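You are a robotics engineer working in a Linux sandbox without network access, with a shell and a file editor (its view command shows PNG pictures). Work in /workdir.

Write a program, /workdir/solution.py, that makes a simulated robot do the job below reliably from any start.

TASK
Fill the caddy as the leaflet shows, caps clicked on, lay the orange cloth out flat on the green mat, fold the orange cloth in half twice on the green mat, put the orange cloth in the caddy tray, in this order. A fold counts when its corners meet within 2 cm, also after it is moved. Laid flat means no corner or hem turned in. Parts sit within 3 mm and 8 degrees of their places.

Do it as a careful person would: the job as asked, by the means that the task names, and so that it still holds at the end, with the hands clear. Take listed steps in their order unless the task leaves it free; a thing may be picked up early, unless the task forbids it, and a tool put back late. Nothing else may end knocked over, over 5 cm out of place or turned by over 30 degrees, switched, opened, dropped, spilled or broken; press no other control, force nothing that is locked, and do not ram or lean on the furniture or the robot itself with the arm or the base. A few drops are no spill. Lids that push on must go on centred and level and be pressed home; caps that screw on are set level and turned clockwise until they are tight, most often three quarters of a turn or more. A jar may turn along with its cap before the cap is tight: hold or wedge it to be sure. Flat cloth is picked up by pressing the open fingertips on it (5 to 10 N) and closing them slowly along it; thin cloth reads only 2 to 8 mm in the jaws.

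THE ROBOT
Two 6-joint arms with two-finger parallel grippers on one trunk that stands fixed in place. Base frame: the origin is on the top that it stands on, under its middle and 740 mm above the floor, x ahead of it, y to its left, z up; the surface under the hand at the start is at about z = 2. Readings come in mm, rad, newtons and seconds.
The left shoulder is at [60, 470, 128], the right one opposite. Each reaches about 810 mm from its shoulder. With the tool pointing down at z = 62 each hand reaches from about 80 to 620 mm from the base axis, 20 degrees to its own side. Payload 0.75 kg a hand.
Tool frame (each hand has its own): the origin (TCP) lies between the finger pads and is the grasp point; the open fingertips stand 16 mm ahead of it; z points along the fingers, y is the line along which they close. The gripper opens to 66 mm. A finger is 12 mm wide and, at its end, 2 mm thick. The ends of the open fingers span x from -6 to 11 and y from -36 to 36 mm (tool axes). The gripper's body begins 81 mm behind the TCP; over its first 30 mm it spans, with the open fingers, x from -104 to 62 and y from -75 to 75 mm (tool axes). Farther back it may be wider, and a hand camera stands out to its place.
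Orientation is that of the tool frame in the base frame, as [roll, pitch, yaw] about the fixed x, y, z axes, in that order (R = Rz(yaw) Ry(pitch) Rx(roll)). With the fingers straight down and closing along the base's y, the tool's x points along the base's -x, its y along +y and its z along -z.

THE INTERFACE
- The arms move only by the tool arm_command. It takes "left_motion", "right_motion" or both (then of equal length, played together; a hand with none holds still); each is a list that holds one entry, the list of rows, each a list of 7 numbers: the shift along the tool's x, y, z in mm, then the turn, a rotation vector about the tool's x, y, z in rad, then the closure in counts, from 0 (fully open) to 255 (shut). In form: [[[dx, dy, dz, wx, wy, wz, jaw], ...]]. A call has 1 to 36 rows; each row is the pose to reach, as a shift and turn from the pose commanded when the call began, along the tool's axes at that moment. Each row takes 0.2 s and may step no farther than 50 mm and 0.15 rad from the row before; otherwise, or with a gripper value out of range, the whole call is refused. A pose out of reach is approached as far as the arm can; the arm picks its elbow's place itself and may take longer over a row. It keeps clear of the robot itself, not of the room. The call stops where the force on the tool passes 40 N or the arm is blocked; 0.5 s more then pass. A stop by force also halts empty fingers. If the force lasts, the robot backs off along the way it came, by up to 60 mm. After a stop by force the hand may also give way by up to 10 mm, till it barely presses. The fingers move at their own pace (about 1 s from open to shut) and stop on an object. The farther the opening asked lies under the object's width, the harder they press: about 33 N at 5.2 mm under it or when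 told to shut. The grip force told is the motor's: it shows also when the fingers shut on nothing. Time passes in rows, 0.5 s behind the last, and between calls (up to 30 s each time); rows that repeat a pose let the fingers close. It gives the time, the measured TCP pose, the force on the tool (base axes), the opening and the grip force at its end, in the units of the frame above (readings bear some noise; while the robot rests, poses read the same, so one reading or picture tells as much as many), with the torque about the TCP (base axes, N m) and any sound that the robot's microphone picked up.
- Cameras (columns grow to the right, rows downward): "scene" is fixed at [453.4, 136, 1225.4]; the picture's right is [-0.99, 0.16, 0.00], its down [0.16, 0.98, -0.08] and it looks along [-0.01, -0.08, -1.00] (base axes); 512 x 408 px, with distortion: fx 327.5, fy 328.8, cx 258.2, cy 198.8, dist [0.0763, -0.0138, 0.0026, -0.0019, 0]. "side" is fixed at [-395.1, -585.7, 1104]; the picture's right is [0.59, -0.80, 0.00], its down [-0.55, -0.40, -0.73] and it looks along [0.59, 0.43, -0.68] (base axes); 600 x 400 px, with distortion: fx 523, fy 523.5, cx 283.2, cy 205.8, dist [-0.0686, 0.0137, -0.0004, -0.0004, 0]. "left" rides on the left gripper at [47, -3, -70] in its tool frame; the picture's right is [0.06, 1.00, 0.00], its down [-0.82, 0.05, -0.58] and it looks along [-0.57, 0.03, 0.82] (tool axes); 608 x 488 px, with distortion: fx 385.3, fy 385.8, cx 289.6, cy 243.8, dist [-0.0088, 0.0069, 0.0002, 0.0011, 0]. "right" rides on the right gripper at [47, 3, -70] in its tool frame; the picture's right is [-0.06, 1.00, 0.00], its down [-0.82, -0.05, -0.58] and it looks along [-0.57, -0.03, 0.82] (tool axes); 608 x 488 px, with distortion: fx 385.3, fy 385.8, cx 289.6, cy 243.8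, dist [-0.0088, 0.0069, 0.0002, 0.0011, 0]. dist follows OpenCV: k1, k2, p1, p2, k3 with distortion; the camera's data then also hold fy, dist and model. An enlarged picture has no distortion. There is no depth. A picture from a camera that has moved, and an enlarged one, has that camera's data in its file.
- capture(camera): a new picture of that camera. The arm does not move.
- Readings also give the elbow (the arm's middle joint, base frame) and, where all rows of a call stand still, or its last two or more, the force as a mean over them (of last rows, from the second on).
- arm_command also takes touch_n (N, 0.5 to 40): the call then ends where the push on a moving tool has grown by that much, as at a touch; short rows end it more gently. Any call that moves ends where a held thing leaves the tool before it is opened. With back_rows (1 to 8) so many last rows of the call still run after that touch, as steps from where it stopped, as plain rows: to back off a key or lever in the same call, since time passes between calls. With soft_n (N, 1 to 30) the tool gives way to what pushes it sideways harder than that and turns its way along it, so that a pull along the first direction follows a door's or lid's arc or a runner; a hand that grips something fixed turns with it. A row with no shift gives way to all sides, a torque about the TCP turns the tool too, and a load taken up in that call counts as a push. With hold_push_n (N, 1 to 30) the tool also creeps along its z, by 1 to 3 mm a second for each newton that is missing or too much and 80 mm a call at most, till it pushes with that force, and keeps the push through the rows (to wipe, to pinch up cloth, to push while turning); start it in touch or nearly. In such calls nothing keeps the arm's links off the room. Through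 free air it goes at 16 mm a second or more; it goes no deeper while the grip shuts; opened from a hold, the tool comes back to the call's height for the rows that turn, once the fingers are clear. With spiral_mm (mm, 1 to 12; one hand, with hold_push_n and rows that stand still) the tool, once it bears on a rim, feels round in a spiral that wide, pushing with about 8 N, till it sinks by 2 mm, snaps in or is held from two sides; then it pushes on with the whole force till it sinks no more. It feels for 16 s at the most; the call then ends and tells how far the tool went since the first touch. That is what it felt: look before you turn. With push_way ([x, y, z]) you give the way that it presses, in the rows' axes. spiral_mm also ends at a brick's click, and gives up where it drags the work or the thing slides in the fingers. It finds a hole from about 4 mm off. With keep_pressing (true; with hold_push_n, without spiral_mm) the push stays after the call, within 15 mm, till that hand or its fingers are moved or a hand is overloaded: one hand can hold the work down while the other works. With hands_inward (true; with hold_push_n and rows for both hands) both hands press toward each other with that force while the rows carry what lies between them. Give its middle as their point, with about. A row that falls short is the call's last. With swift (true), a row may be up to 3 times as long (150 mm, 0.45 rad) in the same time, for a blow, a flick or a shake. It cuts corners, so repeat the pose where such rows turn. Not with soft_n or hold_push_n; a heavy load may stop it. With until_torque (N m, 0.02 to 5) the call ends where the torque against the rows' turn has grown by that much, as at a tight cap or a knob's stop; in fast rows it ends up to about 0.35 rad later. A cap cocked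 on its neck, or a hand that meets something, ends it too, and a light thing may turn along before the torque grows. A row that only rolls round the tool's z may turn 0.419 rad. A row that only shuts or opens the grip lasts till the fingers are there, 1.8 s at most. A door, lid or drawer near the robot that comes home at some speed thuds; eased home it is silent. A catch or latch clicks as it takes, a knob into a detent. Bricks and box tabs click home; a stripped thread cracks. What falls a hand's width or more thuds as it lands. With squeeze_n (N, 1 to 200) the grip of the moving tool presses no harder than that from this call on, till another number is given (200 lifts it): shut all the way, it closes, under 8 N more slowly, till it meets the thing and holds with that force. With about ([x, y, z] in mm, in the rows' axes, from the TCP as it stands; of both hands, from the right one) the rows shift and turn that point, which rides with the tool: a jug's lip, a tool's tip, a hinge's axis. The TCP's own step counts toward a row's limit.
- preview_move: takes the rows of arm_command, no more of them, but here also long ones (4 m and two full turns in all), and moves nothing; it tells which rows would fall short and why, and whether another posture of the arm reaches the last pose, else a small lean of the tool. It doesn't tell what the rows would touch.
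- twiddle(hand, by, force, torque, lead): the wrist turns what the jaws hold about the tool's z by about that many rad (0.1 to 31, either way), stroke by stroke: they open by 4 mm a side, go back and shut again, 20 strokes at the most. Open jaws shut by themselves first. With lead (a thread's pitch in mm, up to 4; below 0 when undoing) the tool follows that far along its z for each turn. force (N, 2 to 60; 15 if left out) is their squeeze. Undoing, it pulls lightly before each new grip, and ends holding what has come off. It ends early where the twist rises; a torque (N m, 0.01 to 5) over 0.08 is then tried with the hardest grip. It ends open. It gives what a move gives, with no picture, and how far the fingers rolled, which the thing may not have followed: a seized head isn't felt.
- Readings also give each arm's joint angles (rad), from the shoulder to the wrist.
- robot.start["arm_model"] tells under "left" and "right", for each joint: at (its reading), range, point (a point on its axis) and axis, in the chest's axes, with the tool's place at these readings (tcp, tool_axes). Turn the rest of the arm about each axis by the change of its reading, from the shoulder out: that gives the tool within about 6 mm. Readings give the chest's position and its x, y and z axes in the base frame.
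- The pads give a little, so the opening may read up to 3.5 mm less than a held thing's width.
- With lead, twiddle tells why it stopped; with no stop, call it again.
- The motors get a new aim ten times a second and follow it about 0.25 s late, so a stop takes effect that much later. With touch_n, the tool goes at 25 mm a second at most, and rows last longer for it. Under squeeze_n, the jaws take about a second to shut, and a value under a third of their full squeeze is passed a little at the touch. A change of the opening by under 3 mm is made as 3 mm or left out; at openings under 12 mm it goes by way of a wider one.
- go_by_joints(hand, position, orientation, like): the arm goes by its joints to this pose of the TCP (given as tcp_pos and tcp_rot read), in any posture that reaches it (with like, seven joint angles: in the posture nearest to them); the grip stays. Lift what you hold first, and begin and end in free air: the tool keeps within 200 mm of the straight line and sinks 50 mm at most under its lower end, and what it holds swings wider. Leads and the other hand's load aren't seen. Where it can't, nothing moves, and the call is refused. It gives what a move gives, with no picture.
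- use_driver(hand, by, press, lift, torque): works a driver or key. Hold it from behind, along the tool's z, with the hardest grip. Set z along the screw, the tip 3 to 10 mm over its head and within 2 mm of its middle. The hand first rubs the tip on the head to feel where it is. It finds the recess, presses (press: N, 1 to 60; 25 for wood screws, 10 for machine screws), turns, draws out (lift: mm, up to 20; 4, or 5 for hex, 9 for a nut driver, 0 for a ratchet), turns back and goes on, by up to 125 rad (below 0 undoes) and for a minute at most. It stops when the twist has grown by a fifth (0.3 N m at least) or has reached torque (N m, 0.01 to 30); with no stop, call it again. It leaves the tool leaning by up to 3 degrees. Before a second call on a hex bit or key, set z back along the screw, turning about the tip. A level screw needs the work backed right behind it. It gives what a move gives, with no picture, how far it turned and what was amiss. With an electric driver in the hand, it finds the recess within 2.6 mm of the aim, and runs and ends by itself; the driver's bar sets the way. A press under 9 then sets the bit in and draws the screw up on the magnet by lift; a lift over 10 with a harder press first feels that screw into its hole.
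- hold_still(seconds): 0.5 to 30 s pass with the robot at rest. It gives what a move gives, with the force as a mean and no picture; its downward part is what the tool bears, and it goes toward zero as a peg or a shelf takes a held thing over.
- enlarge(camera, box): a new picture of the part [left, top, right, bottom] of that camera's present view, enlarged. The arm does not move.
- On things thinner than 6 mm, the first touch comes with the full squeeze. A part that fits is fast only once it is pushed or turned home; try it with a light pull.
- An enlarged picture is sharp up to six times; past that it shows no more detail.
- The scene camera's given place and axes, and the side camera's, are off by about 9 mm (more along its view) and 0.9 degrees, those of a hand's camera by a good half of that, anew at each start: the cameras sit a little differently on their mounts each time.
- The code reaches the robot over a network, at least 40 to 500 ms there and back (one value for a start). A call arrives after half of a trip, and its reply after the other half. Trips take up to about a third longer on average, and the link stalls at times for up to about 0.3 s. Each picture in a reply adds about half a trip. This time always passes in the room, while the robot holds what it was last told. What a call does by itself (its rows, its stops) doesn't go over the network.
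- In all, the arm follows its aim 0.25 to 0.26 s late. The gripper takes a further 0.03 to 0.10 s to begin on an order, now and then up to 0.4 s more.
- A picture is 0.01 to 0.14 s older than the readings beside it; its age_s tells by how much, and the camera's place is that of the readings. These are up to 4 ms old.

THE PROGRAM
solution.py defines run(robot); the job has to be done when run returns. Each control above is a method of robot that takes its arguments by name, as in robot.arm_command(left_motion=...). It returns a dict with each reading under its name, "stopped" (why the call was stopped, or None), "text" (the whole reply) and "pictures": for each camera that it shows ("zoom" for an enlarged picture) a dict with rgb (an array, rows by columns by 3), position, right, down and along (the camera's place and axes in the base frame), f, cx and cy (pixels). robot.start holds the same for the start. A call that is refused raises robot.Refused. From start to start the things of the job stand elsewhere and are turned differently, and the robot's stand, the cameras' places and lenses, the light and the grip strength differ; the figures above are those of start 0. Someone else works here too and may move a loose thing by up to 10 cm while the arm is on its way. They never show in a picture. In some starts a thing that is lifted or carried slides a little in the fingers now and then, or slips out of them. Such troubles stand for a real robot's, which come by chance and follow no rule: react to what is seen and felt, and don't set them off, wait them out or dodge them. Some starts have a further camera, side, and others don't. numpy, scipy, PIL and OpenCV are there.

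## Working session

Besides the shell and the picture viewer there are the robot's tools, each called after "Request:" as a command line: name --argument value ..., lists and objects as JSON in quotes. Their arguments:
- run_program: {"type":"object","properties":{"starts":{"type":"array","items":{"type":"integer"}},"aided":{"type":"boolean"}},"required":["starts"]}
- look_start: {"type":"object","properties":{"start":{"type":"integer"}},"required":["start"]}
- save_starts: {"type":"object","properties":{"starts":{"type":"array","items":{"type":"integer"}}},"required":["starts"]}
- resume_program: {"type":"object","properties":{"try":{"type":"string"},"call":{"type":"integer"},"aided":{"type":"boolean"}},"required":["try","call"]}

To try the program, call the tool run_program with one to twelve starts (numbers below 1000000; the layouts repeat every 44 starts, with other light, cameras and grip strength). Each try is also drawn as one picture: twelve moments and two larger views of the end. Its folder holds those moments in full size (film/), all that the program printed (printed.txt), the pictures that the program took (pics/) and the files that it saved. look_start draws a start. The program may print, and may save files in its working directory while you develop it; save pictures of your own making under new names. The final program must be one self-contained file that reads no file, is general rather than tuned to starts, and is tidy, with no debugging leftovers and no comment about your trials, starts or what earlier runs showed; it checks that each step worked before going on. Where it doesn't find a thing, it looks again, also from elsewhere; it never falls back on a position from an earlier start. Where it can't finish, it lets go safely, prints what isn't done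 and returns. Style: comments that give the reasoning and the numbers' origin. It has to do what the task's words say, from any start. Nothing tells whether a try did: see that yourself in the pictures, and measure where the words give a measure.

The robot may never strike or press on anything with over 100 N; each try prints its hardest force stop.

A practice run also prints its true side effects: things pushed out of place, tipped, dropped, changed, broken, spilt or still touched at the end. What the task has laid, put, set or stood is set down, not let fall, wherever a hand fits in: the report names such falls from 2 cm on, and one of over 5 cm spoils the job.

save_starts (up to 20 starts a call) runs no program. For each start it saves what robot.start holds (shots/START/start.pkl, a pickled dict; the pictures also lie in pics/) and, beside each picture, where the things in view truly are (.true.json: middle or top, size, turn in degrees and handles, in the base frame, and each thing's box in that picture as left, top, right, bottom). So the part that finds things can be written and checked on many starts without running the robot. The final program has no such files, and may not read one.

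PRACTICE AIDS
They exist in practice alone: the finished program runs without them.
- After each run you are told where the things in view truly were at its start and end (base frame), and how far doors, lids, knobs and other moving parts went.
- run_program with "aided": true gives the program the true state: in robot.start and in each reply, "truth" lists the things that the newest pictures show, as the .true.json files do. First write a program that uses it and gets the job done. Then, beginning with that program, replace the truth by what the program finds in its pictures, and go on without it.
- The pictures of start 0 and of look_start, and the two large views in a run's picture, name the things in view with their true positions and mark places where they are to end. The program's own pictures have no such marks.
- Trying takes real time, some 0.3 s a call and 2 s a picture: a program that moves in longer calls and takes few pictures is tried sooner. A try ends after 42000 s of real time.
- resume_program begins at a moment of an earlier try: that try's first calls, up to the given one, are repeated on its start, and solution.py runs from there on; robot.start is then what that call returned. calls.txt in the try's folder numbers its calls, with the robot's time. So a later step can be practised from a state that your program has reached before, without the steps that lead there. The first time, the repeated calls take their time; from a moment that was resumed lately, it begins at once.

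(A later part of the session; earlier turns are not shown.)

```bash
cd /workdir; ls; wc -l src/*; cat final.py | head -60; cat mk.sh
```

```text
an1.py
base.py
cache_o.pkl
cal.pkl
cal2.pkl
cl.py
col.py
cz.py
cz2.py
dry.py
dry10.py
dry11.py
dry12.py
dry2.py
dry3.py
dry4.py
dry5.py
dry6.py
dry7.py
dry8.py
dry9.py
e1.py
e2.py
e3.py
ed.py
f10.pkl
f10.py
f11.py
f12.pkl
f12.py
f13.py
f14.py
f15.py
f16.py
f17.py
f18.py
f19.py
f2.py
f20.py
f21.py
f22.py
f23.py
f24.py
f25.py
f26.py
f3.py
f4.py
f5.py
f6.py
f7.py
f8.pkl
f8.py
f9.py
f_cloth_old.py
f_cloth_v2.py
f_cloth_v3.py
f_cloth_v5.py
f_cloth_v6.py
f_cloth_v7.py
f_cloth_v8.py
f_cloth_v9.py
final.py
fit0.py
fit1.py
fit2.py
fit3.py
fit4.py
fit5.py
fit6.py
fl.py
fq.py
fs.py
fw.py
g_fold_v2.py
g_fold_v8.py
kl.py
last.sh
lay.py
lay2.py
lay3.py
mk.sh
mont.py
off.py
p13.py
p14.py
pairs.py
pc.py
pics
pl2.py
pl3.py
plan.py
pm.py
pq.py
pr2.py
prof.py
ps.py
ps2.py
pv.py
pw.py
pz.py
reach.py
replay.py
runs
shots
smoke.py
solution.py
src
src_v10
src_v12
src_v13
src_v14
src_v15
st.py
start0
summ.py
t1.py
t10.py
t11.py
t12.py
t13.py
t14.py
t2.py
t20.py
t21.py
t22.py
t3.py
t30.py
t31.py
t32.py
t33.py
t4.py
t40.py
t41.py
t42.py
t5.py
t50.py
t51.py
t52.py
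t6.py
t60.py
t61.py
t7.py
t70.py
t8.py
t9.py
tilt.py
tips.py
v
x1.py
x10.py
x11.py
x12.py
x13.py
x14.py
x15.py
x16.py
x17.py
x18.py
x19.py
x2.py
x20.py
x21.py
x3.py
x30.py
x31.py
x32.py
x33.py
x34.py
x4.py
x40.py
x41.py
x42.py
x43.py
x44.py
x5.py
x5lib.py
x6.py
x7.py
x8.py
x9.py
   320 src/a_core.py
   347 src/b_sight.py
   290 src/c_rig.py
   330 src/d_parts.py
    76 src/dev.py
    18 src/devc.py
    30 src/devk.py
   495 src/e_caddy.py
   738 src/f_cloth.py
   313 src/g_fold.py
    67 src/h_main.py
  3024 total
"""clean build: final.py [out]"""
import re,glob,sys,ast
s=''.join(open(f).read() for f in sorted(glob.glob('/workdir/src/[a-z]_*.py')))
s=re.sub(r'    def note\(self, \*a\):\n        pass\n\n','',s)
s=''.join(l for l in s.splitlines(True) if not re.match(r'\s*(self|cloth)\.(note|shot|debug)\b',l))
ast.parse(s); assert not re.search(r'\.(note|shot|debug)\b',s)
open(sys.argv[1] if len(sys.argv)>1 else '/workdir/solution.py','w').write(s); print(len(s.splitlines()),'lines')
#!/bin/bash
# usage: mk.sh xN.py  -> solution.py (dev build)
cat src/[a-z]_*.py src/dev.py src/devc.py src/devk.py "$@" > solution.py && python3 -c "import ast;ast.parse(open('solution.py').read())"
```

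```bash
cd /workdir; cat src/g_fold.py | head -700
```

```text
# ---------------------------------------------------------------------------
# Folding the cloth and putting it away.
#
# A cloth that hangs from the line of its fold has its halves level by their own weight, so the
# first fold is made by lifting it there and laying it down from its hems.  A pinch from above takes
# only the top layer of two; so for the second fold one hand raises the near end by the fold that
# it still holds, the other gets a finger under both corners, and they turn that end over like a page.
# ---------------------------------------------------------------------------

FLAT_LEAN = 1.0  # with the jaws wide open, the gripper's body then just clears the table
MEETING = 20.0  # corners meet within this, as the task says
SMOOTH_LAYERS = 2.25  # two layers that are clamped smoothly by their faces read less than this


def upper_side(axes):
    """The way from the lower finger to the upper one."""
    return axes[:, 1] * np.sign(axes[2, 1])


def lower_finger_at(point, axes, width):
    return tip_pose(point + (width / 2 + 1) * upper_side(axes), axes)


def lower_finger_of(arm):
    return tip_of(arm) - (arm.width / 2 + 1) * upper_side(arm.pose[1])


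class Folding(Flattening):
    def __init__(self, rig):
        super().__init__(rig)
        # Folded once, the cloth lies along the mat's x, where each arm reaches both its ends.
        self.middle = self.mat.world([-22, min(-90 - self.mat.place[1], 10), CLOTH_TOP])
        self.uneven = 0

    def trim(self, arms, within=2.5):
        """Shifts the commands by what the tools lack of their targets; unlike settle() it learns nothing from that."""
        for _ in range(3):
            rows = {arm: [(arm.forward(arm.goal), arm.aim)] for arm in arms if length(arm.pose[0] - arm.target[0]) > within}
            if not rows:
                return
            for arm in rows:
                arm.aim = (arm.aim[0] + 0.8 * (arm.pose[0] - arm.target[0]), arm.aim[1])
            self.rig.send(rows)

    def shift_and_grip(self, orders):
        """Each hand works its fingers evenly while it goes to a pose; orders are (pose, jaw)."""
        rows = {}
        for arm, (pose, arm.jaw) in orders.items():
            plan = self.rig.rows_for(arm, [between(arm.target or arm.pose, pose, share) for share in np.linspace(0.2, 1, 6)])
            rows[arm], arm.target = [(arm.forward(q), arm.command_for(q)) for q in plan], pose
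        self.rig.send(rows, gradually=True)

    def trailing(self, arm, tip, axes, tilt):
        """The pose with the fingers tilted toward the cloth that trails to the right, as far as they can be."""
        for angle in np.arange(tilt, -0.01, -0.05):
            pose = tip_pose(tip, turn(-self.along * angle) @ axes)
            if arm.reaches(pose, 0.7):
                return pose
        return self.eased(arm, tip, turn(-self.along * tilt * (arm is self.rig.left)) @ axes)

    def fold_first(self, outline):
        """Returns the outline of the cloth folded once.  The left hand still holds the fold's near end."""
        rig, right = self.rig, self.rig.right
        far_left, far_right, near_right, near_left = outline.corners(X)
        near, far = (near_left + near_right) / 2, (far_left + far_right) / 2
        line = unit(far - near)
        spots = {}
        for arm, end, inward in zip(rig.arms, (near, far), (line, -line)):
            tip = outline.edge(end, inward) + 11 * inward
            # Pressing bends the arm so that the finger away from its shoulder rises; that one starts lower.
            spots[arm] = tip, turn(0.007 * np.sign(arm.shoulder[1]) * line) @ needed(self.hand_at(arm, tip, bearing(-line), True))[1]
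        # Where the right hand has to lean, it needs room toward the robot.
        self.hover({arm: self.facing(arm, tip - 22 * line * (arm is rig.left), axes) for arm, (tip, axes) in spots.items()})
        for arm, inward in zip(rig.arms, (line, -line)):
            # The close look tells how far the hem is; where its middle is, the corners told better.
            tip, axes = spots[arm]
            spots[arm] = Outline([rig.picture(arm)], tip, 120).edge(tip - 11 * inward, inward, 14) + 11 * inward, axes
        self.pinch(spots, 33)
        # A ridge that is gathered evenly reads 1.5 to 4.5 mm.  Any other lets one half slip out farther
        # than the other, so it is pushed flat again; only if that keeps happening does it have to do.
        if not all(1.45 < arm.width < 4.5 or (holds(arm) and self.uneven >= 5) for arm in rig.arms):
            self.uneven += 1
            self.slide({arm: (0 * Z, jaw_for(PINCH_WIDTH)) for arm in rig.arms}, PINCH_FORCE)
            self.lift(rig.arms, 110)
            raise Setback("the pinch did not gather the cloth evenly")
        self.lift(rig.arms, 45)
        middle, span = (spots[right][0] + spots[rig.left][0]) / 2, length(spots[right][0] - spots[rig.left][0])
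        end, angle = self.middle + 55 * self.left_way, wrap(bearing(self.along) - bearing(line))

        def go(steps, **options):
            rig.move({arm: [self.trailing(arm, at_height(place, z) + side * span / 2 * turn(Z * angle * share) @ line,
                                          tool_axes(bearing(-line) + angle * share), tilt) for place, z, share, tilt in steps]
                      for arm, side in zip(rig.arms, (-1, 1))}, speed=105, free=False, **options)

        # The hems touch down with the hands at 125 mm.  They are brought in at a glancing angle and
        # then drawn along, so that no corner stays turned under.
        reach = (end[1] + 262)
        steps = [(end - back * self.left_way, z, 1, tilt) for back, z, tilt in
                 ((reach, 158, 0.4), (reach - 10, 134, 0.42), (reach - 80, 114, 0.5), (reach - 172, 34, 0.6), (0, 15, 0.6))]
        go([(middle + 0.15 * (steps[0][0] - middle), 160, 0, 0), ((middle + steps[0][0]) / 2, 165, 0.5, 0.2), steps[0]], rest=3)
        self.note("hang")
        self.check_hold(rig.arms)
        go(steps[1:])
        self.note("laid")
        self.check_hold(rig.arms)
        place, axes = right.pose
        right.target = None
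        self.shift_and_grip({right: ((place + 12 * self.left_way, axes), jaw_for(30))})
        self.lift([right], 110)
        views = (rig.view_of(right, self.middle + 25 * self.along, 0, lean, 0, 430, 0.15) for lean in np.arange(0, 0.9, 0.1))
        rig.swing({right: next(pose for pose in views if right.reaches(pose, 0.6))}, jaws={right: 0})
        return Outline([rig.look(right)], self.middle)

    def take_corners(self, corner, along):
        """The right hand gets a finger under the raised end, and clamps both layers near their corner.

        Returns where it holds them, and the tool's axes.
        """
        rig, right = self.rig, self.rig.right
        inward = np.cross(Z, along)
        # The right hand leans away from the left one throughout: a turn in the cloth's plane would warp it.
        axes = turn(-inward * FLAT_LEAN) @ turn(along * 0.42) @ tool_axes(bearing(along), 0, -np.pi / 2)

        def finger(depth, aside, z):
            return lower_finger_at(at_height(corner + depth * along + aside * inward, z), axes, FULL_WIDTH)

        # There the hem is 45 mm high, midway between the lower finger's shank and the upper one's tip.
        entry = 0.62 * (tip_of(rig.left) - corner) @ inward
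        rig.swing({right: finger(-35, -50, 70)}, jaws={right: 0})
        for _ in range(2):
            rig.move({right: [finger(-25, 10, 25), finger(-8, entry, 9)]}, speed=110)
            self.trim([right])
            self.shot("before", right)
            # The lower layer sags inward, so the finger goes in low.  Then it lifts the hem off the mat,
            # and draws it backward on its way to the corners: a corner that it pushed would roll under.
            for poses in ([finger(34, entry, 7)], [finger(41, entry, 20), finger(33, 30, 20)]):
                rig.move({right: poses}, speed=50, free=False)
                self.trim([right])
                self.shot("slid", right)
            place = at_height(corner + 33 * along + 28 * inward, 24)
            self.shift_and_grip({right: (tip_pose(place, axes), SHUT)})
            self.shot("clamped", right)
            if HELD < right.width < SMOOTH_LAYERS:
                return place, axes
            self.shift_and_grip({right: (finger(33, 30, 17), 0)})
            rig.move({right: [finger(-25, 30, 17)]}, speed=60, free=False)
        raise Setback("the fingers did not get both corners smoothly")

    def fold_second(self, outline):
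        rig, left, right = self.rig, self.rig.left, self.rig.right
        along, inward, _ = outline.box(X)[0].T
        # The raised end comes forward by so much that it doesn't draw the rest along, and toward the
        # corners by so much that its hem stays all but taut.
        fold_start, fold_axes = at_height(tip_of(left) - 18 * inward + 22 * along, 70), left.pose[1]
        left.target = None
        rig.move({left: [tip_pose(fold_start, fold_axes)]}, speed=60, free=False)
        self.trim([left], 5)
        outline = Outline([rig.picture(right)], self.middle)
        far_fold, near_corner = outline.farthest(along + inward), outline.farthest(-along - inward)
        far_corner = outline.squared(along, -inward)
        self.shot("lifted %s" % np.round([far_fold[:2], far_corner[:2], near_corner[:2]]).tolist())
        corner_start, flat = self.take_corners(near_corner, along)
        overhang, span = (tip_of(right) - near_corner) @ along, length(tip_of(left) - tip_of(right))
        # The hem is taut between the hands, so the rest of its length hangs out beyond the right one.
        # The upper half is left some 10 mm long, since carrying draws it back by as much.
        corner_end = at_height(far_corner - (overhang + 1) * along + np.clip(116 - span, 23, 45) * inward, 15)
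        fold_end = at_height(far_fold - 15 * along - 17 * inward, 20)
        paths = {left: [], right: []}
        for share in np.linspace(0, 1, 11)[1:]:
            rise, turned = np.sin(np.pi * share), min(1, 1.6 * share)
            corner = corner_start + share * (corner_end - corner_start) + rise * 82 * Z
            hem = fold_start + share * (fold_end - fold_start) + rise * (62 * Z + 12 * inward) - corner
            # Hands that pulled against each other would spring apart on letting go, and drag the layers along.
            hem *= min(1, (span + 3) / length(hem))
            paths[left].append(self.eased(left, corner + hem, fold_axes @ turn(-Z * np.pi * turned)))
            paths[right].append(self.eased(right, corner, turn(inward * FLAT_LEAN * min(1, 1.3 * share)) @ flat))
        rig.move(paths, speed=90, turning=0.8, free=False)
        self.trim(rig.arms, 3)
        self.shot("over %s" % np.round([fold_end[:2], corner_end[:2]]).tolist(), right, left)
        self.check_hold(rig.arms)
        # The left hand's lower finger stays between the layers while it opens.  The right hand's
        # near finger stays too, and then strokes the corners down, which stand up in front of it.
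        # It has to stay clear of the lying layers, which it would drag along.
        fold_axes, stroking = left.target[1], turn(-inward * 0.2) @ right.target[1]
        corner_end += 4 * Z + 2 * inward
        self.shift_and_grip({left: (lower_finger_at(fold_end, fold_axes, 22), jaw_for(22)),
                             right: (lower_finger_at(corner_end, stroking, 36), jaw_for(36))})
        self.shot("open", right)
        rig.move({left: [lower_finger_at(fold_end + 24 * inward + 8 * Z, fold_axes, 22)],
                  right: [lower_finger_at(corner_end + overhang * along - 16 * inward, stroking, 36)]}, speed=60, free=False)
        self.shot("stroke", right)
        rig.move({left: [(left.target[0] + 16 * inward + 62 * Z, fold_axes)], right: [raised(right.target, 90)]}, speed=80, free=False)
        self.shot("off", right)
        for arm in rig.arms:
            rig.fix_aim(arm)

    def check_folded(self, outline, size, slack, fill, tail=X):
        """The outline has to be a full rectangle of this size; a layer that is off makes it larger, or ragged."""
        if not outline.found:
            raise Setback("the cloth is not where it was")
        measured = outline.box(tail)[1]
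        self.note("box %s fill %.3f hidden %d" % (measured.round(), outline.area / measured.prod(), len(outline.cut)), outline)
        # Should it have to be laid out again, only a corner on its open side is of use.
        self.closed = list(outline.corners(tail)[[0, 3] if measured[0] > 200 else [0, 2, 3]])
        if np.any(np.abs(measured - size) > slack) or outline.area < fill * measured.prod():
            raise Setback("the layers of the cloth do not lie on each other")

    def fold_twice(self, outline):
        """Returns the outline of the cloth, folded twice."""
        self.busy = True
        once = self.fold_first(outline)
        # A fold stands up as a loop, and its outer side adds some 6 mm.  Corners that are 2 cm apart
        # leave about 7 % of the rectangle bare.
        self.check_folded(once, (CLOTH_SIDE + 5, CLOTH_SIDE / 2 + 7), 7, 0.93)
        self.fold_second(once)
        twice = self.find(self.middle + CLOTH_SIDE / 4 * self.along)
        self.check_folded(twice, CLOTH_SIDE / 2, 14, 0.9)
        # No picture shows corners that lie under others, but it is known where they lay before.  Of the
        # 2 cm allowed, 6 mm are left for the first fold, and for how far the second drew them along.
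        along, inward, _ = once.box(X)[0].T
        beyond = twice.squared(along, -inward) - once.squared(along, -inward)
        self.note("beyond %s" % beyond[:2].round())
        if length(beyond) > 14.5:
            raise Setback("the corners of the second fold do not meet")
        return twice

    def carry(self, outline):
        """The left hand takes the second fold, which ties all layers together, and tows the cloth into the tray."""
        rig, arm, caddy = self.rig, self.rig.left, self.rig.caddy
        _, _, near_right, near_left = outline.corners(X)
        tail = outline.box(X)[0][:, 0]

        def hand(tail):
            """The fingers close across the fold, the outer one lower.  For the reach's sake they lean along it too."""
            return turn(Z * bearing(tail)) @ turn(-Y * 0.45) @ turn(-X * 0.35 * tail[0] ** 2) @ tool_axes(np.pi / 2)

        edge = outline.edge((near_right + near_left) / 2, tail)
        for depth in (26, 32, 38):
            self.hover({arm: drawn_back((edge, hand(tail)), 110)})
            edge = Outline([rig.picture(arm)], edge, 120).edge(edge, tail, 20)
            # The outer finger slides on the mat, and pushes the edge up against the inner one, which stays.
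            self.touch({arm: (edge + (depth - 8) / 2 * tail + 8 * Z, hand(tail))}, (depth + 8) / 0.9, 4)
            self.shot("down", arm)
            self.slide({arm: ((depth + 8) / 2 * tail, SHUT)}, 4, 11)
            if arm.width > HELD:
                break
            self.lift([arm], 35)
        else:
            raise Setback("the pinch missed the cloth")
        self.shot("pinched", arm)
        self.lift([arm], 10)
        way, tray = caddy.axes[:, 1], caddy.world(TRAY_MIDDLE)
        route = [tip_of(arm)] + [at_height(tray + ahead * way + aside * X, z) for ahead, aside, z in
                                 (((edge - tray) @ way + 25, -42, 18), (-190, -36, 20), (-125, -27, 46), (-70, -20, 46), (20, -10, 32), (59, -9, 14))]
        path = []
        for start, end in zip(route, route[1:]):
            count = 1 + int(length(end - start) / 25)
            for k in range(count):
                # The hand turns as the cloth does, which follows it like a trailer 150 mm long.
                tail = unit(at_height(150 * tail - (end - start) / count, 0))
                path.append(tip_pose(start + (k + 1) / count * (end - start), hand(tail)))
        rig.move({arm: path}, speed=100, free=False)
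        self.trim([arm], 4)
        self.shot("in", arm)
        rig.stay({arm: jaw_for(30)}, rows=3)
        rig.move({arm: [raised(path[-1], 40), raised(path[-1], 130)]}, speed=80, free=False)
        self.shot("off", arm)
        rig.fix_aim(arm)

    @staticmethod
    def top_hem_lag(outline, corner, tail, inward):
        """How far behind the open end the top layer's hem seems to lie, near the corner.

        Seen from that end, a hem has a dark gap under it; one that stands up seems to lie farther back.
        """
        camera = max(outline.cameras, key=lambda camera: unit(camera.position - corner) @ tail)
        back, aside = np.meshgrid(np.arange(-14, 46, 0.5), np.arange(4, 45, 0.5), indexing="ij")
        pixels = camera.project(at_height(corner, 7) - back[..., None] * tail + aside[..., None] * inward)
        red, cloth = sample(camera.smooth[..., 0], pixels), sample(cloth_and_table(camera)[0].astype(np.float32), pixels) > 0.5
        # A gap is up to 12 mm wide, at least 6 mm long, and an eighth darker than the cloth on both its sides.
        dark = (red < 0.88 * cv2.morphologyEx(red, cv2.MORPH_CLOSE, np.ones((25, 1)))) & (distance_transform_edt(cloth) > 3)
        return 0.5 * (np.nonzero(dark.sum(1) >= 12)[0].max(initial=0) - np.median(np.argmax(cloth, 0)))

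    def draw_top_layer(self, start, shift):
        """The left hand wipes the top layer that way, which takes up the slack that carrying has left in it."""
        arm = self.rig.left
        axes = needed(list(self.wipings(arm, start, shift)))[0]
        self.hover({arm: self.eased(arm, start + 80 * Z, axes)})
        self.touch({arm: (start, axes)}, 14, 4)
        self.slide({arm: (shift, arm.jaw)}, 4)
        self.lift([arm], 110)

    def check_in_tray(self, may_wipe=True):
        caddy = self.rig.caddy
        outline = self.look(caddy.world(TRAY_MIDDLE))
        self.check_folded(outline, CLOTH_SIDE / 2 + 4, 14, 0.925, -Y)
        axes, size = outline.box(-Y)
        # The two loops add 6 mm to the sides, and a half that has slid by 2 cm adds at least as much again.
        if size.sum() > CLOTH_SIDE + 12:
            raise Setback("the layers of the cloth have slid on each other")
        if np.abs(caddy.own(outline.rim) - TRAY_MIDDLE)[:, :2].max() > TRAY_HALF + 12:
            raise Setback("the cloth lies over the tray's rim")
        tail, inward, _ = axes.T
        corner = outline.squared(tail, -inward)
        lag = self.top_hem_lag(outline, corner, tail, inward)
        self.note("lag %.0f" % lag)
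        if lag > MEETING:
            if not may_wipe:
                raise Setback("the top layer's corner does not meet the others")
            self.draw_top_layer(at_height(corner - (lag + 24) * tail + 24 * inward, 12), 0.55 * lag * tail)
            self.check_in_tray(False)
```

```bash
cd /workdir; cat x44.py; cat src/h_main.py; diff <(sed -n '/def take_corners/,/def check_folded/p' src_v12/g_fold.py) <(sed -n '/def take_corners/,/def check_folded/p' src/g_fold.py)
```

```text
VARIANTS=dict(A=([[(34,0,7)],[(41,0,20),(33,30,20)]],(33,28,24)),B=([[(36,0,7)],[(26,30,7)]],(28,28,21)),C=([[(34,0,7)],[(46,0,32),(38,30,30)]],(36,28,28)))
_take=Folding.take_corners
def _trial(self,corner,along):
    if DEV.get('tried'): return _take(self,corner,along)
    DEV['tried']=1; rig,right=self.rig,self.rig.right; inward=np.cross(Z,along)
    axes=turn(-inward*FLAT_LEAN)@turn(along*0.42)@tool_axes(bearing(along),0,-np.pi/2)
    finger=lambda d,a,z:lower_finger_at(at_height(corner+d*along+a*inward,z),axes,FULL_WIDTH)
    entry=0.62*(tip_of(rig.left)-corner)@inward
    near=lambda:(lambda C:C[np.argsort(C[:,0])[:2]])(tcloth())
    rig.swing({right:finger(-35,-50,70)},jaws={right:0})
    def attempt(name):
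        moves,(d,a,z)=VARIANTS[name]
        rig.move({right:[finger(-25,10,25),finger(-8,entry,9)]},speed=110); self.trim([right]); self.shot('before'+name,right)
        for poses in moves:
            rig.move({right:[finger(p,q or entry,r) for p,q,r in poses]},speed=50,free=False); self.trim([right]); self.shot('slid',right)
        place=at_height(corner+d*along+a*inward,z); self.shift_and_grip({right:(tip_pose(place,axes),SHUT)}); self.shot('clamped',right)
        N=near(); return place,N[:,2].min()>19 and right.width>HELD
    def back(name):
        d,a,z=VARIANTS[name][1]; self.shift_and_grip({right:(finger(d,30,z-7),0)}); rig.move({right:[finger(-25,30,z-7)]},speed=60,free=False)
    place,ok=attempt('A'); good={'A':ok}
    if ok and DEV['key']%2: return place,axes
    last='A'
    for name in 'BC':
        back(last); place,good[name]=attempt(name); last=name
    best=next((n for n in 'ACB' if good[n]),'A')
    if best!=last: back(last); place,_=attempt(best)
    return place,axes
Folding.take_corners=_trial
MEETING=13
def loop(job):
    cloth=job.cloth=Folding(job.rig); around=cloth.mat.world([0,-330,0])
    while True:
        outline=cloth.flatten(around); cloth.note('flat',outline); around=cloth.middle
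        try:
            try: outline=cloth.fold_twice(outline)
            except Setback as s:
                if 'second fold' not in str(s): raise
                cloth.note('ignored %s'%s); outline=cloth.find(cloth.middle+69*cloth.along)
            job.parts.look_for_caddy(); cloth.carry(outline); job.parts.look_for_caddy(); cloth.check_in_tray(); print('DONE')
        except Setback as s: cloth.note('setback %s'%s)
        if time.time()-job.rig.robot.t0>CAP-500: return
def run(robot):
    pickle.dump(dict(robot.start),open('start.pkl','wb'))
    spy=Spy(robot); spy.quiet=True; DEV['shots']=1; DEV['cap']=CAP; job=Job(spy); DEV['rig']=job.rig
    DEV['key']=key=int(round(abs(sum(robot.start['left_tcp_pos']))*10)); print('key',key%2,key%3)
    try:
        try:
            job.rig.survey()
            if key%3: job.rig.caddy.empty=set()
            else: job.parts.fill(); job.rig.go_home(job.rig.arms)
            loop(job)
        except Exception: print(traceback.format_exc()); print('NOTDONE',job.step)
        job.leave()
    except Exception: print(traceback.format_exc())
    finally: pickle.dump(spy.log,open('log.pkl','wb'))
CAP=3900


# ---------------------------------------------------------------------------
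# The job.
# ---------------------------------------------------------------------------


class Job:
    STEPS = ["fill the caddy", "lay the cloth out flat", "fold it in half twice", "put it in the tray"]

    def __init__(self, robot):
        self.rig = Rig(robot)
        self.parts, self.cloth, self.step = CaddyWork(self.rig), None, 0

    def do(self):
        self.rig.survey()
        self.parts.fill()
        self.rig.go_home(self.rig.arms)
        self.put_cloth_away()

    def put_cloth_away(self):
        """A cloth that is badly folded, or comes apart on its way, is laid out flat again."""
        cloth = self.cloth = Folding(self.rig)
        around = cloth.mat.world([0, -330, 0])
        while self.step < len(self.STEPS):
            self.step = 1
            outline = cloth.flatten(around)
            cloth.note("flat", outline)
            try:
                self.step, around = 2, cloth.middle
                outline = cloth.fold_twice(outline)
                self.step = 3
                self.parts.look_for_caddy()
                cloth.carry(outline)
                self.parts.look_for_caddy()
                cloth.check_in_tray()
                self.step = 4
            except Setback as setback:
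                cloth.note("setback %s" % setback)
                # Laying it out takes some 300 s, and is not begun only to be broken off.
                if self.rig.time > TIME_LIMIT - 300:
                    raise
                print("The cloth has to be laid out again: %s." % setback)

    def leave(self):
        """Sets down what the hands still hold, and takes them clear of everything."""
        for _ in range(3):
            try:
                if self.parts.load:
                    self.parts.recover()
                if self.cloth:
                    self.cloth.let_go()
                else:
                    self.rig.go_home(self.rig.arms)
                return
            except Trouble as trouble:
                print("The hands are not yet clear: %s." % trouble)


def run(robot):
    job = Job(robot)
    try:
        job.do()
        print("The job is done.")
    except Exception as trouble:  # Whatever went wrong, the hands still have to let go.
        print("Not done: %s (%s)." % (", ".join(job.STEPS[job.step:]), trouble))
    job.leave()
13a14,15
>         # There the hem is 45 mm high, midway between the lower finger's shank and the upper one's tip.
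>         entry = 0.62 * (tip_of(rig.left) - corner) @ inward
15,16c17,18
<         for depth in (28, 38):
<             rig.move({right: [finger(-25, 10, 25), finger(-8, 58, 9)]}, speed=110)
---
>         for _ in range(2):
>             rig.move({right: [finger(-25, 10, 25), finger(-8, entry, 9)]}, speed=110)
19,21c21,24
<             # The finger goes in where the edge is high, well past the lower layer's hem, and then makes for the corners.
<             for pose in (finger(depth, 58, 7), finger(depth, 30, 7)):
<                 rig.move({right: [pose]}, speed=50, free=False)
---
>             # The lower layer sags inward, so the finger goes in low.  Then it lifts the hem off the mat,
>             # and draws it backward on its way to the corners: a corner that it pushed would roll under.
>             for poses in ([finger(34, entry, 7)], [finger(41, entry, 20), finger(33, 30, 20)]):
>                 rig.move({right: poses}, speed=50, free=False)
24c27
<             place = at_height(corner + depth * along + 28 * inward, 21)
---
>             place = at_height(corner + 33 * along + 28 * inward, 24)
27c30
<             if right.width > TWO_LAYERS or (depth == 38 and holds(right)):
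---
>             if HELD < right.width < SMOOTH_LAYERS:
29,31c32,34
<             self.shift_and_grip({right: (finger(depth, 30, 14), 0)})
<             rig.move({right: [finger(-25, 30, 14)]}, speed=60, free=False)
<         raise Setback("the fingers missed the corners")
---
>             self.shift_and_grip({right: (finger(33, 30, 17), 0)})
>             rig.move({right: [finger(-25, 30, 17)]}, speed=60, free=False)
>         raise Setback("the fingers did not get both corners smoothly")
47,50c50,54
<         held = tip_of(right) - near_corner
<         # Turning over draws the lower half 7 mm nearer, and carrying later draws the upper one back by 10 mm.
<         fold_end = at_height(far_fold - 13 * along - 17 * inward, 20)
<         corner_end = at_height(far_corner - (held @ along + 2) * along + (held @ inward - 2) * inward, 15)
---
>         overhang, span = (tip_of(right) - near_corner) @ along, length(tip_of(left) - tip_of(right))
>         # The hem is taut between the hands, so the rest of its length hangs out beyond the right one.
>         # The upper half is left some 10 mm long, since carrying draws it back by as much.
>         corner_end = at_height(far_corner - (overhang + 1) * along + np.clip(116 - span, 23, 45) * inward, 15)
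>         fold_end = at_height(far_fold - 15 * along - 17 * inward, 20)
54,57c58,63
<             paths[left].append(self.eased(left, fold_start + share * (fold_end - fold_start) + rise * (62 * Z + 12 * inward),
<                                           fold_axes @ turn(-Z * np.pi * turned)))
<             axes = turn(inward * FLAT_LEAN * min(1, 1.3 * share)) @ flat
<             paths[right].append(self.eased(right, corner_start + share * (corner_end - corner_start) + rise * 82 * Z, axes))
---
>             corner = corner_start + share * (corner_end - corner_start) + rise * 82 * Z
>             hem = fold_start + share * (fold_end - fold_start) + rise * (62 * Z + 12 * inward) - corner
>             # Hands that pulled against each other would spring apart on letting go, and drag the layers along.
>             hem *= min(1, (span + 3) / length(hem))
>             paths[left].append(self.eased(left, corner + hem, fold_axes @ turn(-Z * np.pi * turned)))
>             paths[right].append(self.eased(right, corner, turn(inward * FLAT_LEAN * min(1, 1.3 * share)) @ flat))
64,65c70
<         # It has to stay clear of the lying layers, which it would drag along; and when the taut hem
<         # is let go, the soft arm springs down and outward by some 6 mm.
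---
>         # It has to stay clear of the lying layers, which it would drag along.
67c72
<         corner_end += 5 * Z + 4 * inward
---
>         corner_end += 4 * Z + 2 * inward
72c77
<                   right: [lower_finger_at(corner_end + (held @ along) * along - 16 * inward, stroking, 36)]}, speed=60, free=False)
---
>                   right: [lower_finger_at(corner_end + overhang * along - 16 * inward, stroking, 36)]}, speed=60, free=False)
79c84
<     def check_folded(self, outline, size, slack, fill):
---
>     def check_folded(self, outline, size, slack, fill, tail=X):
```

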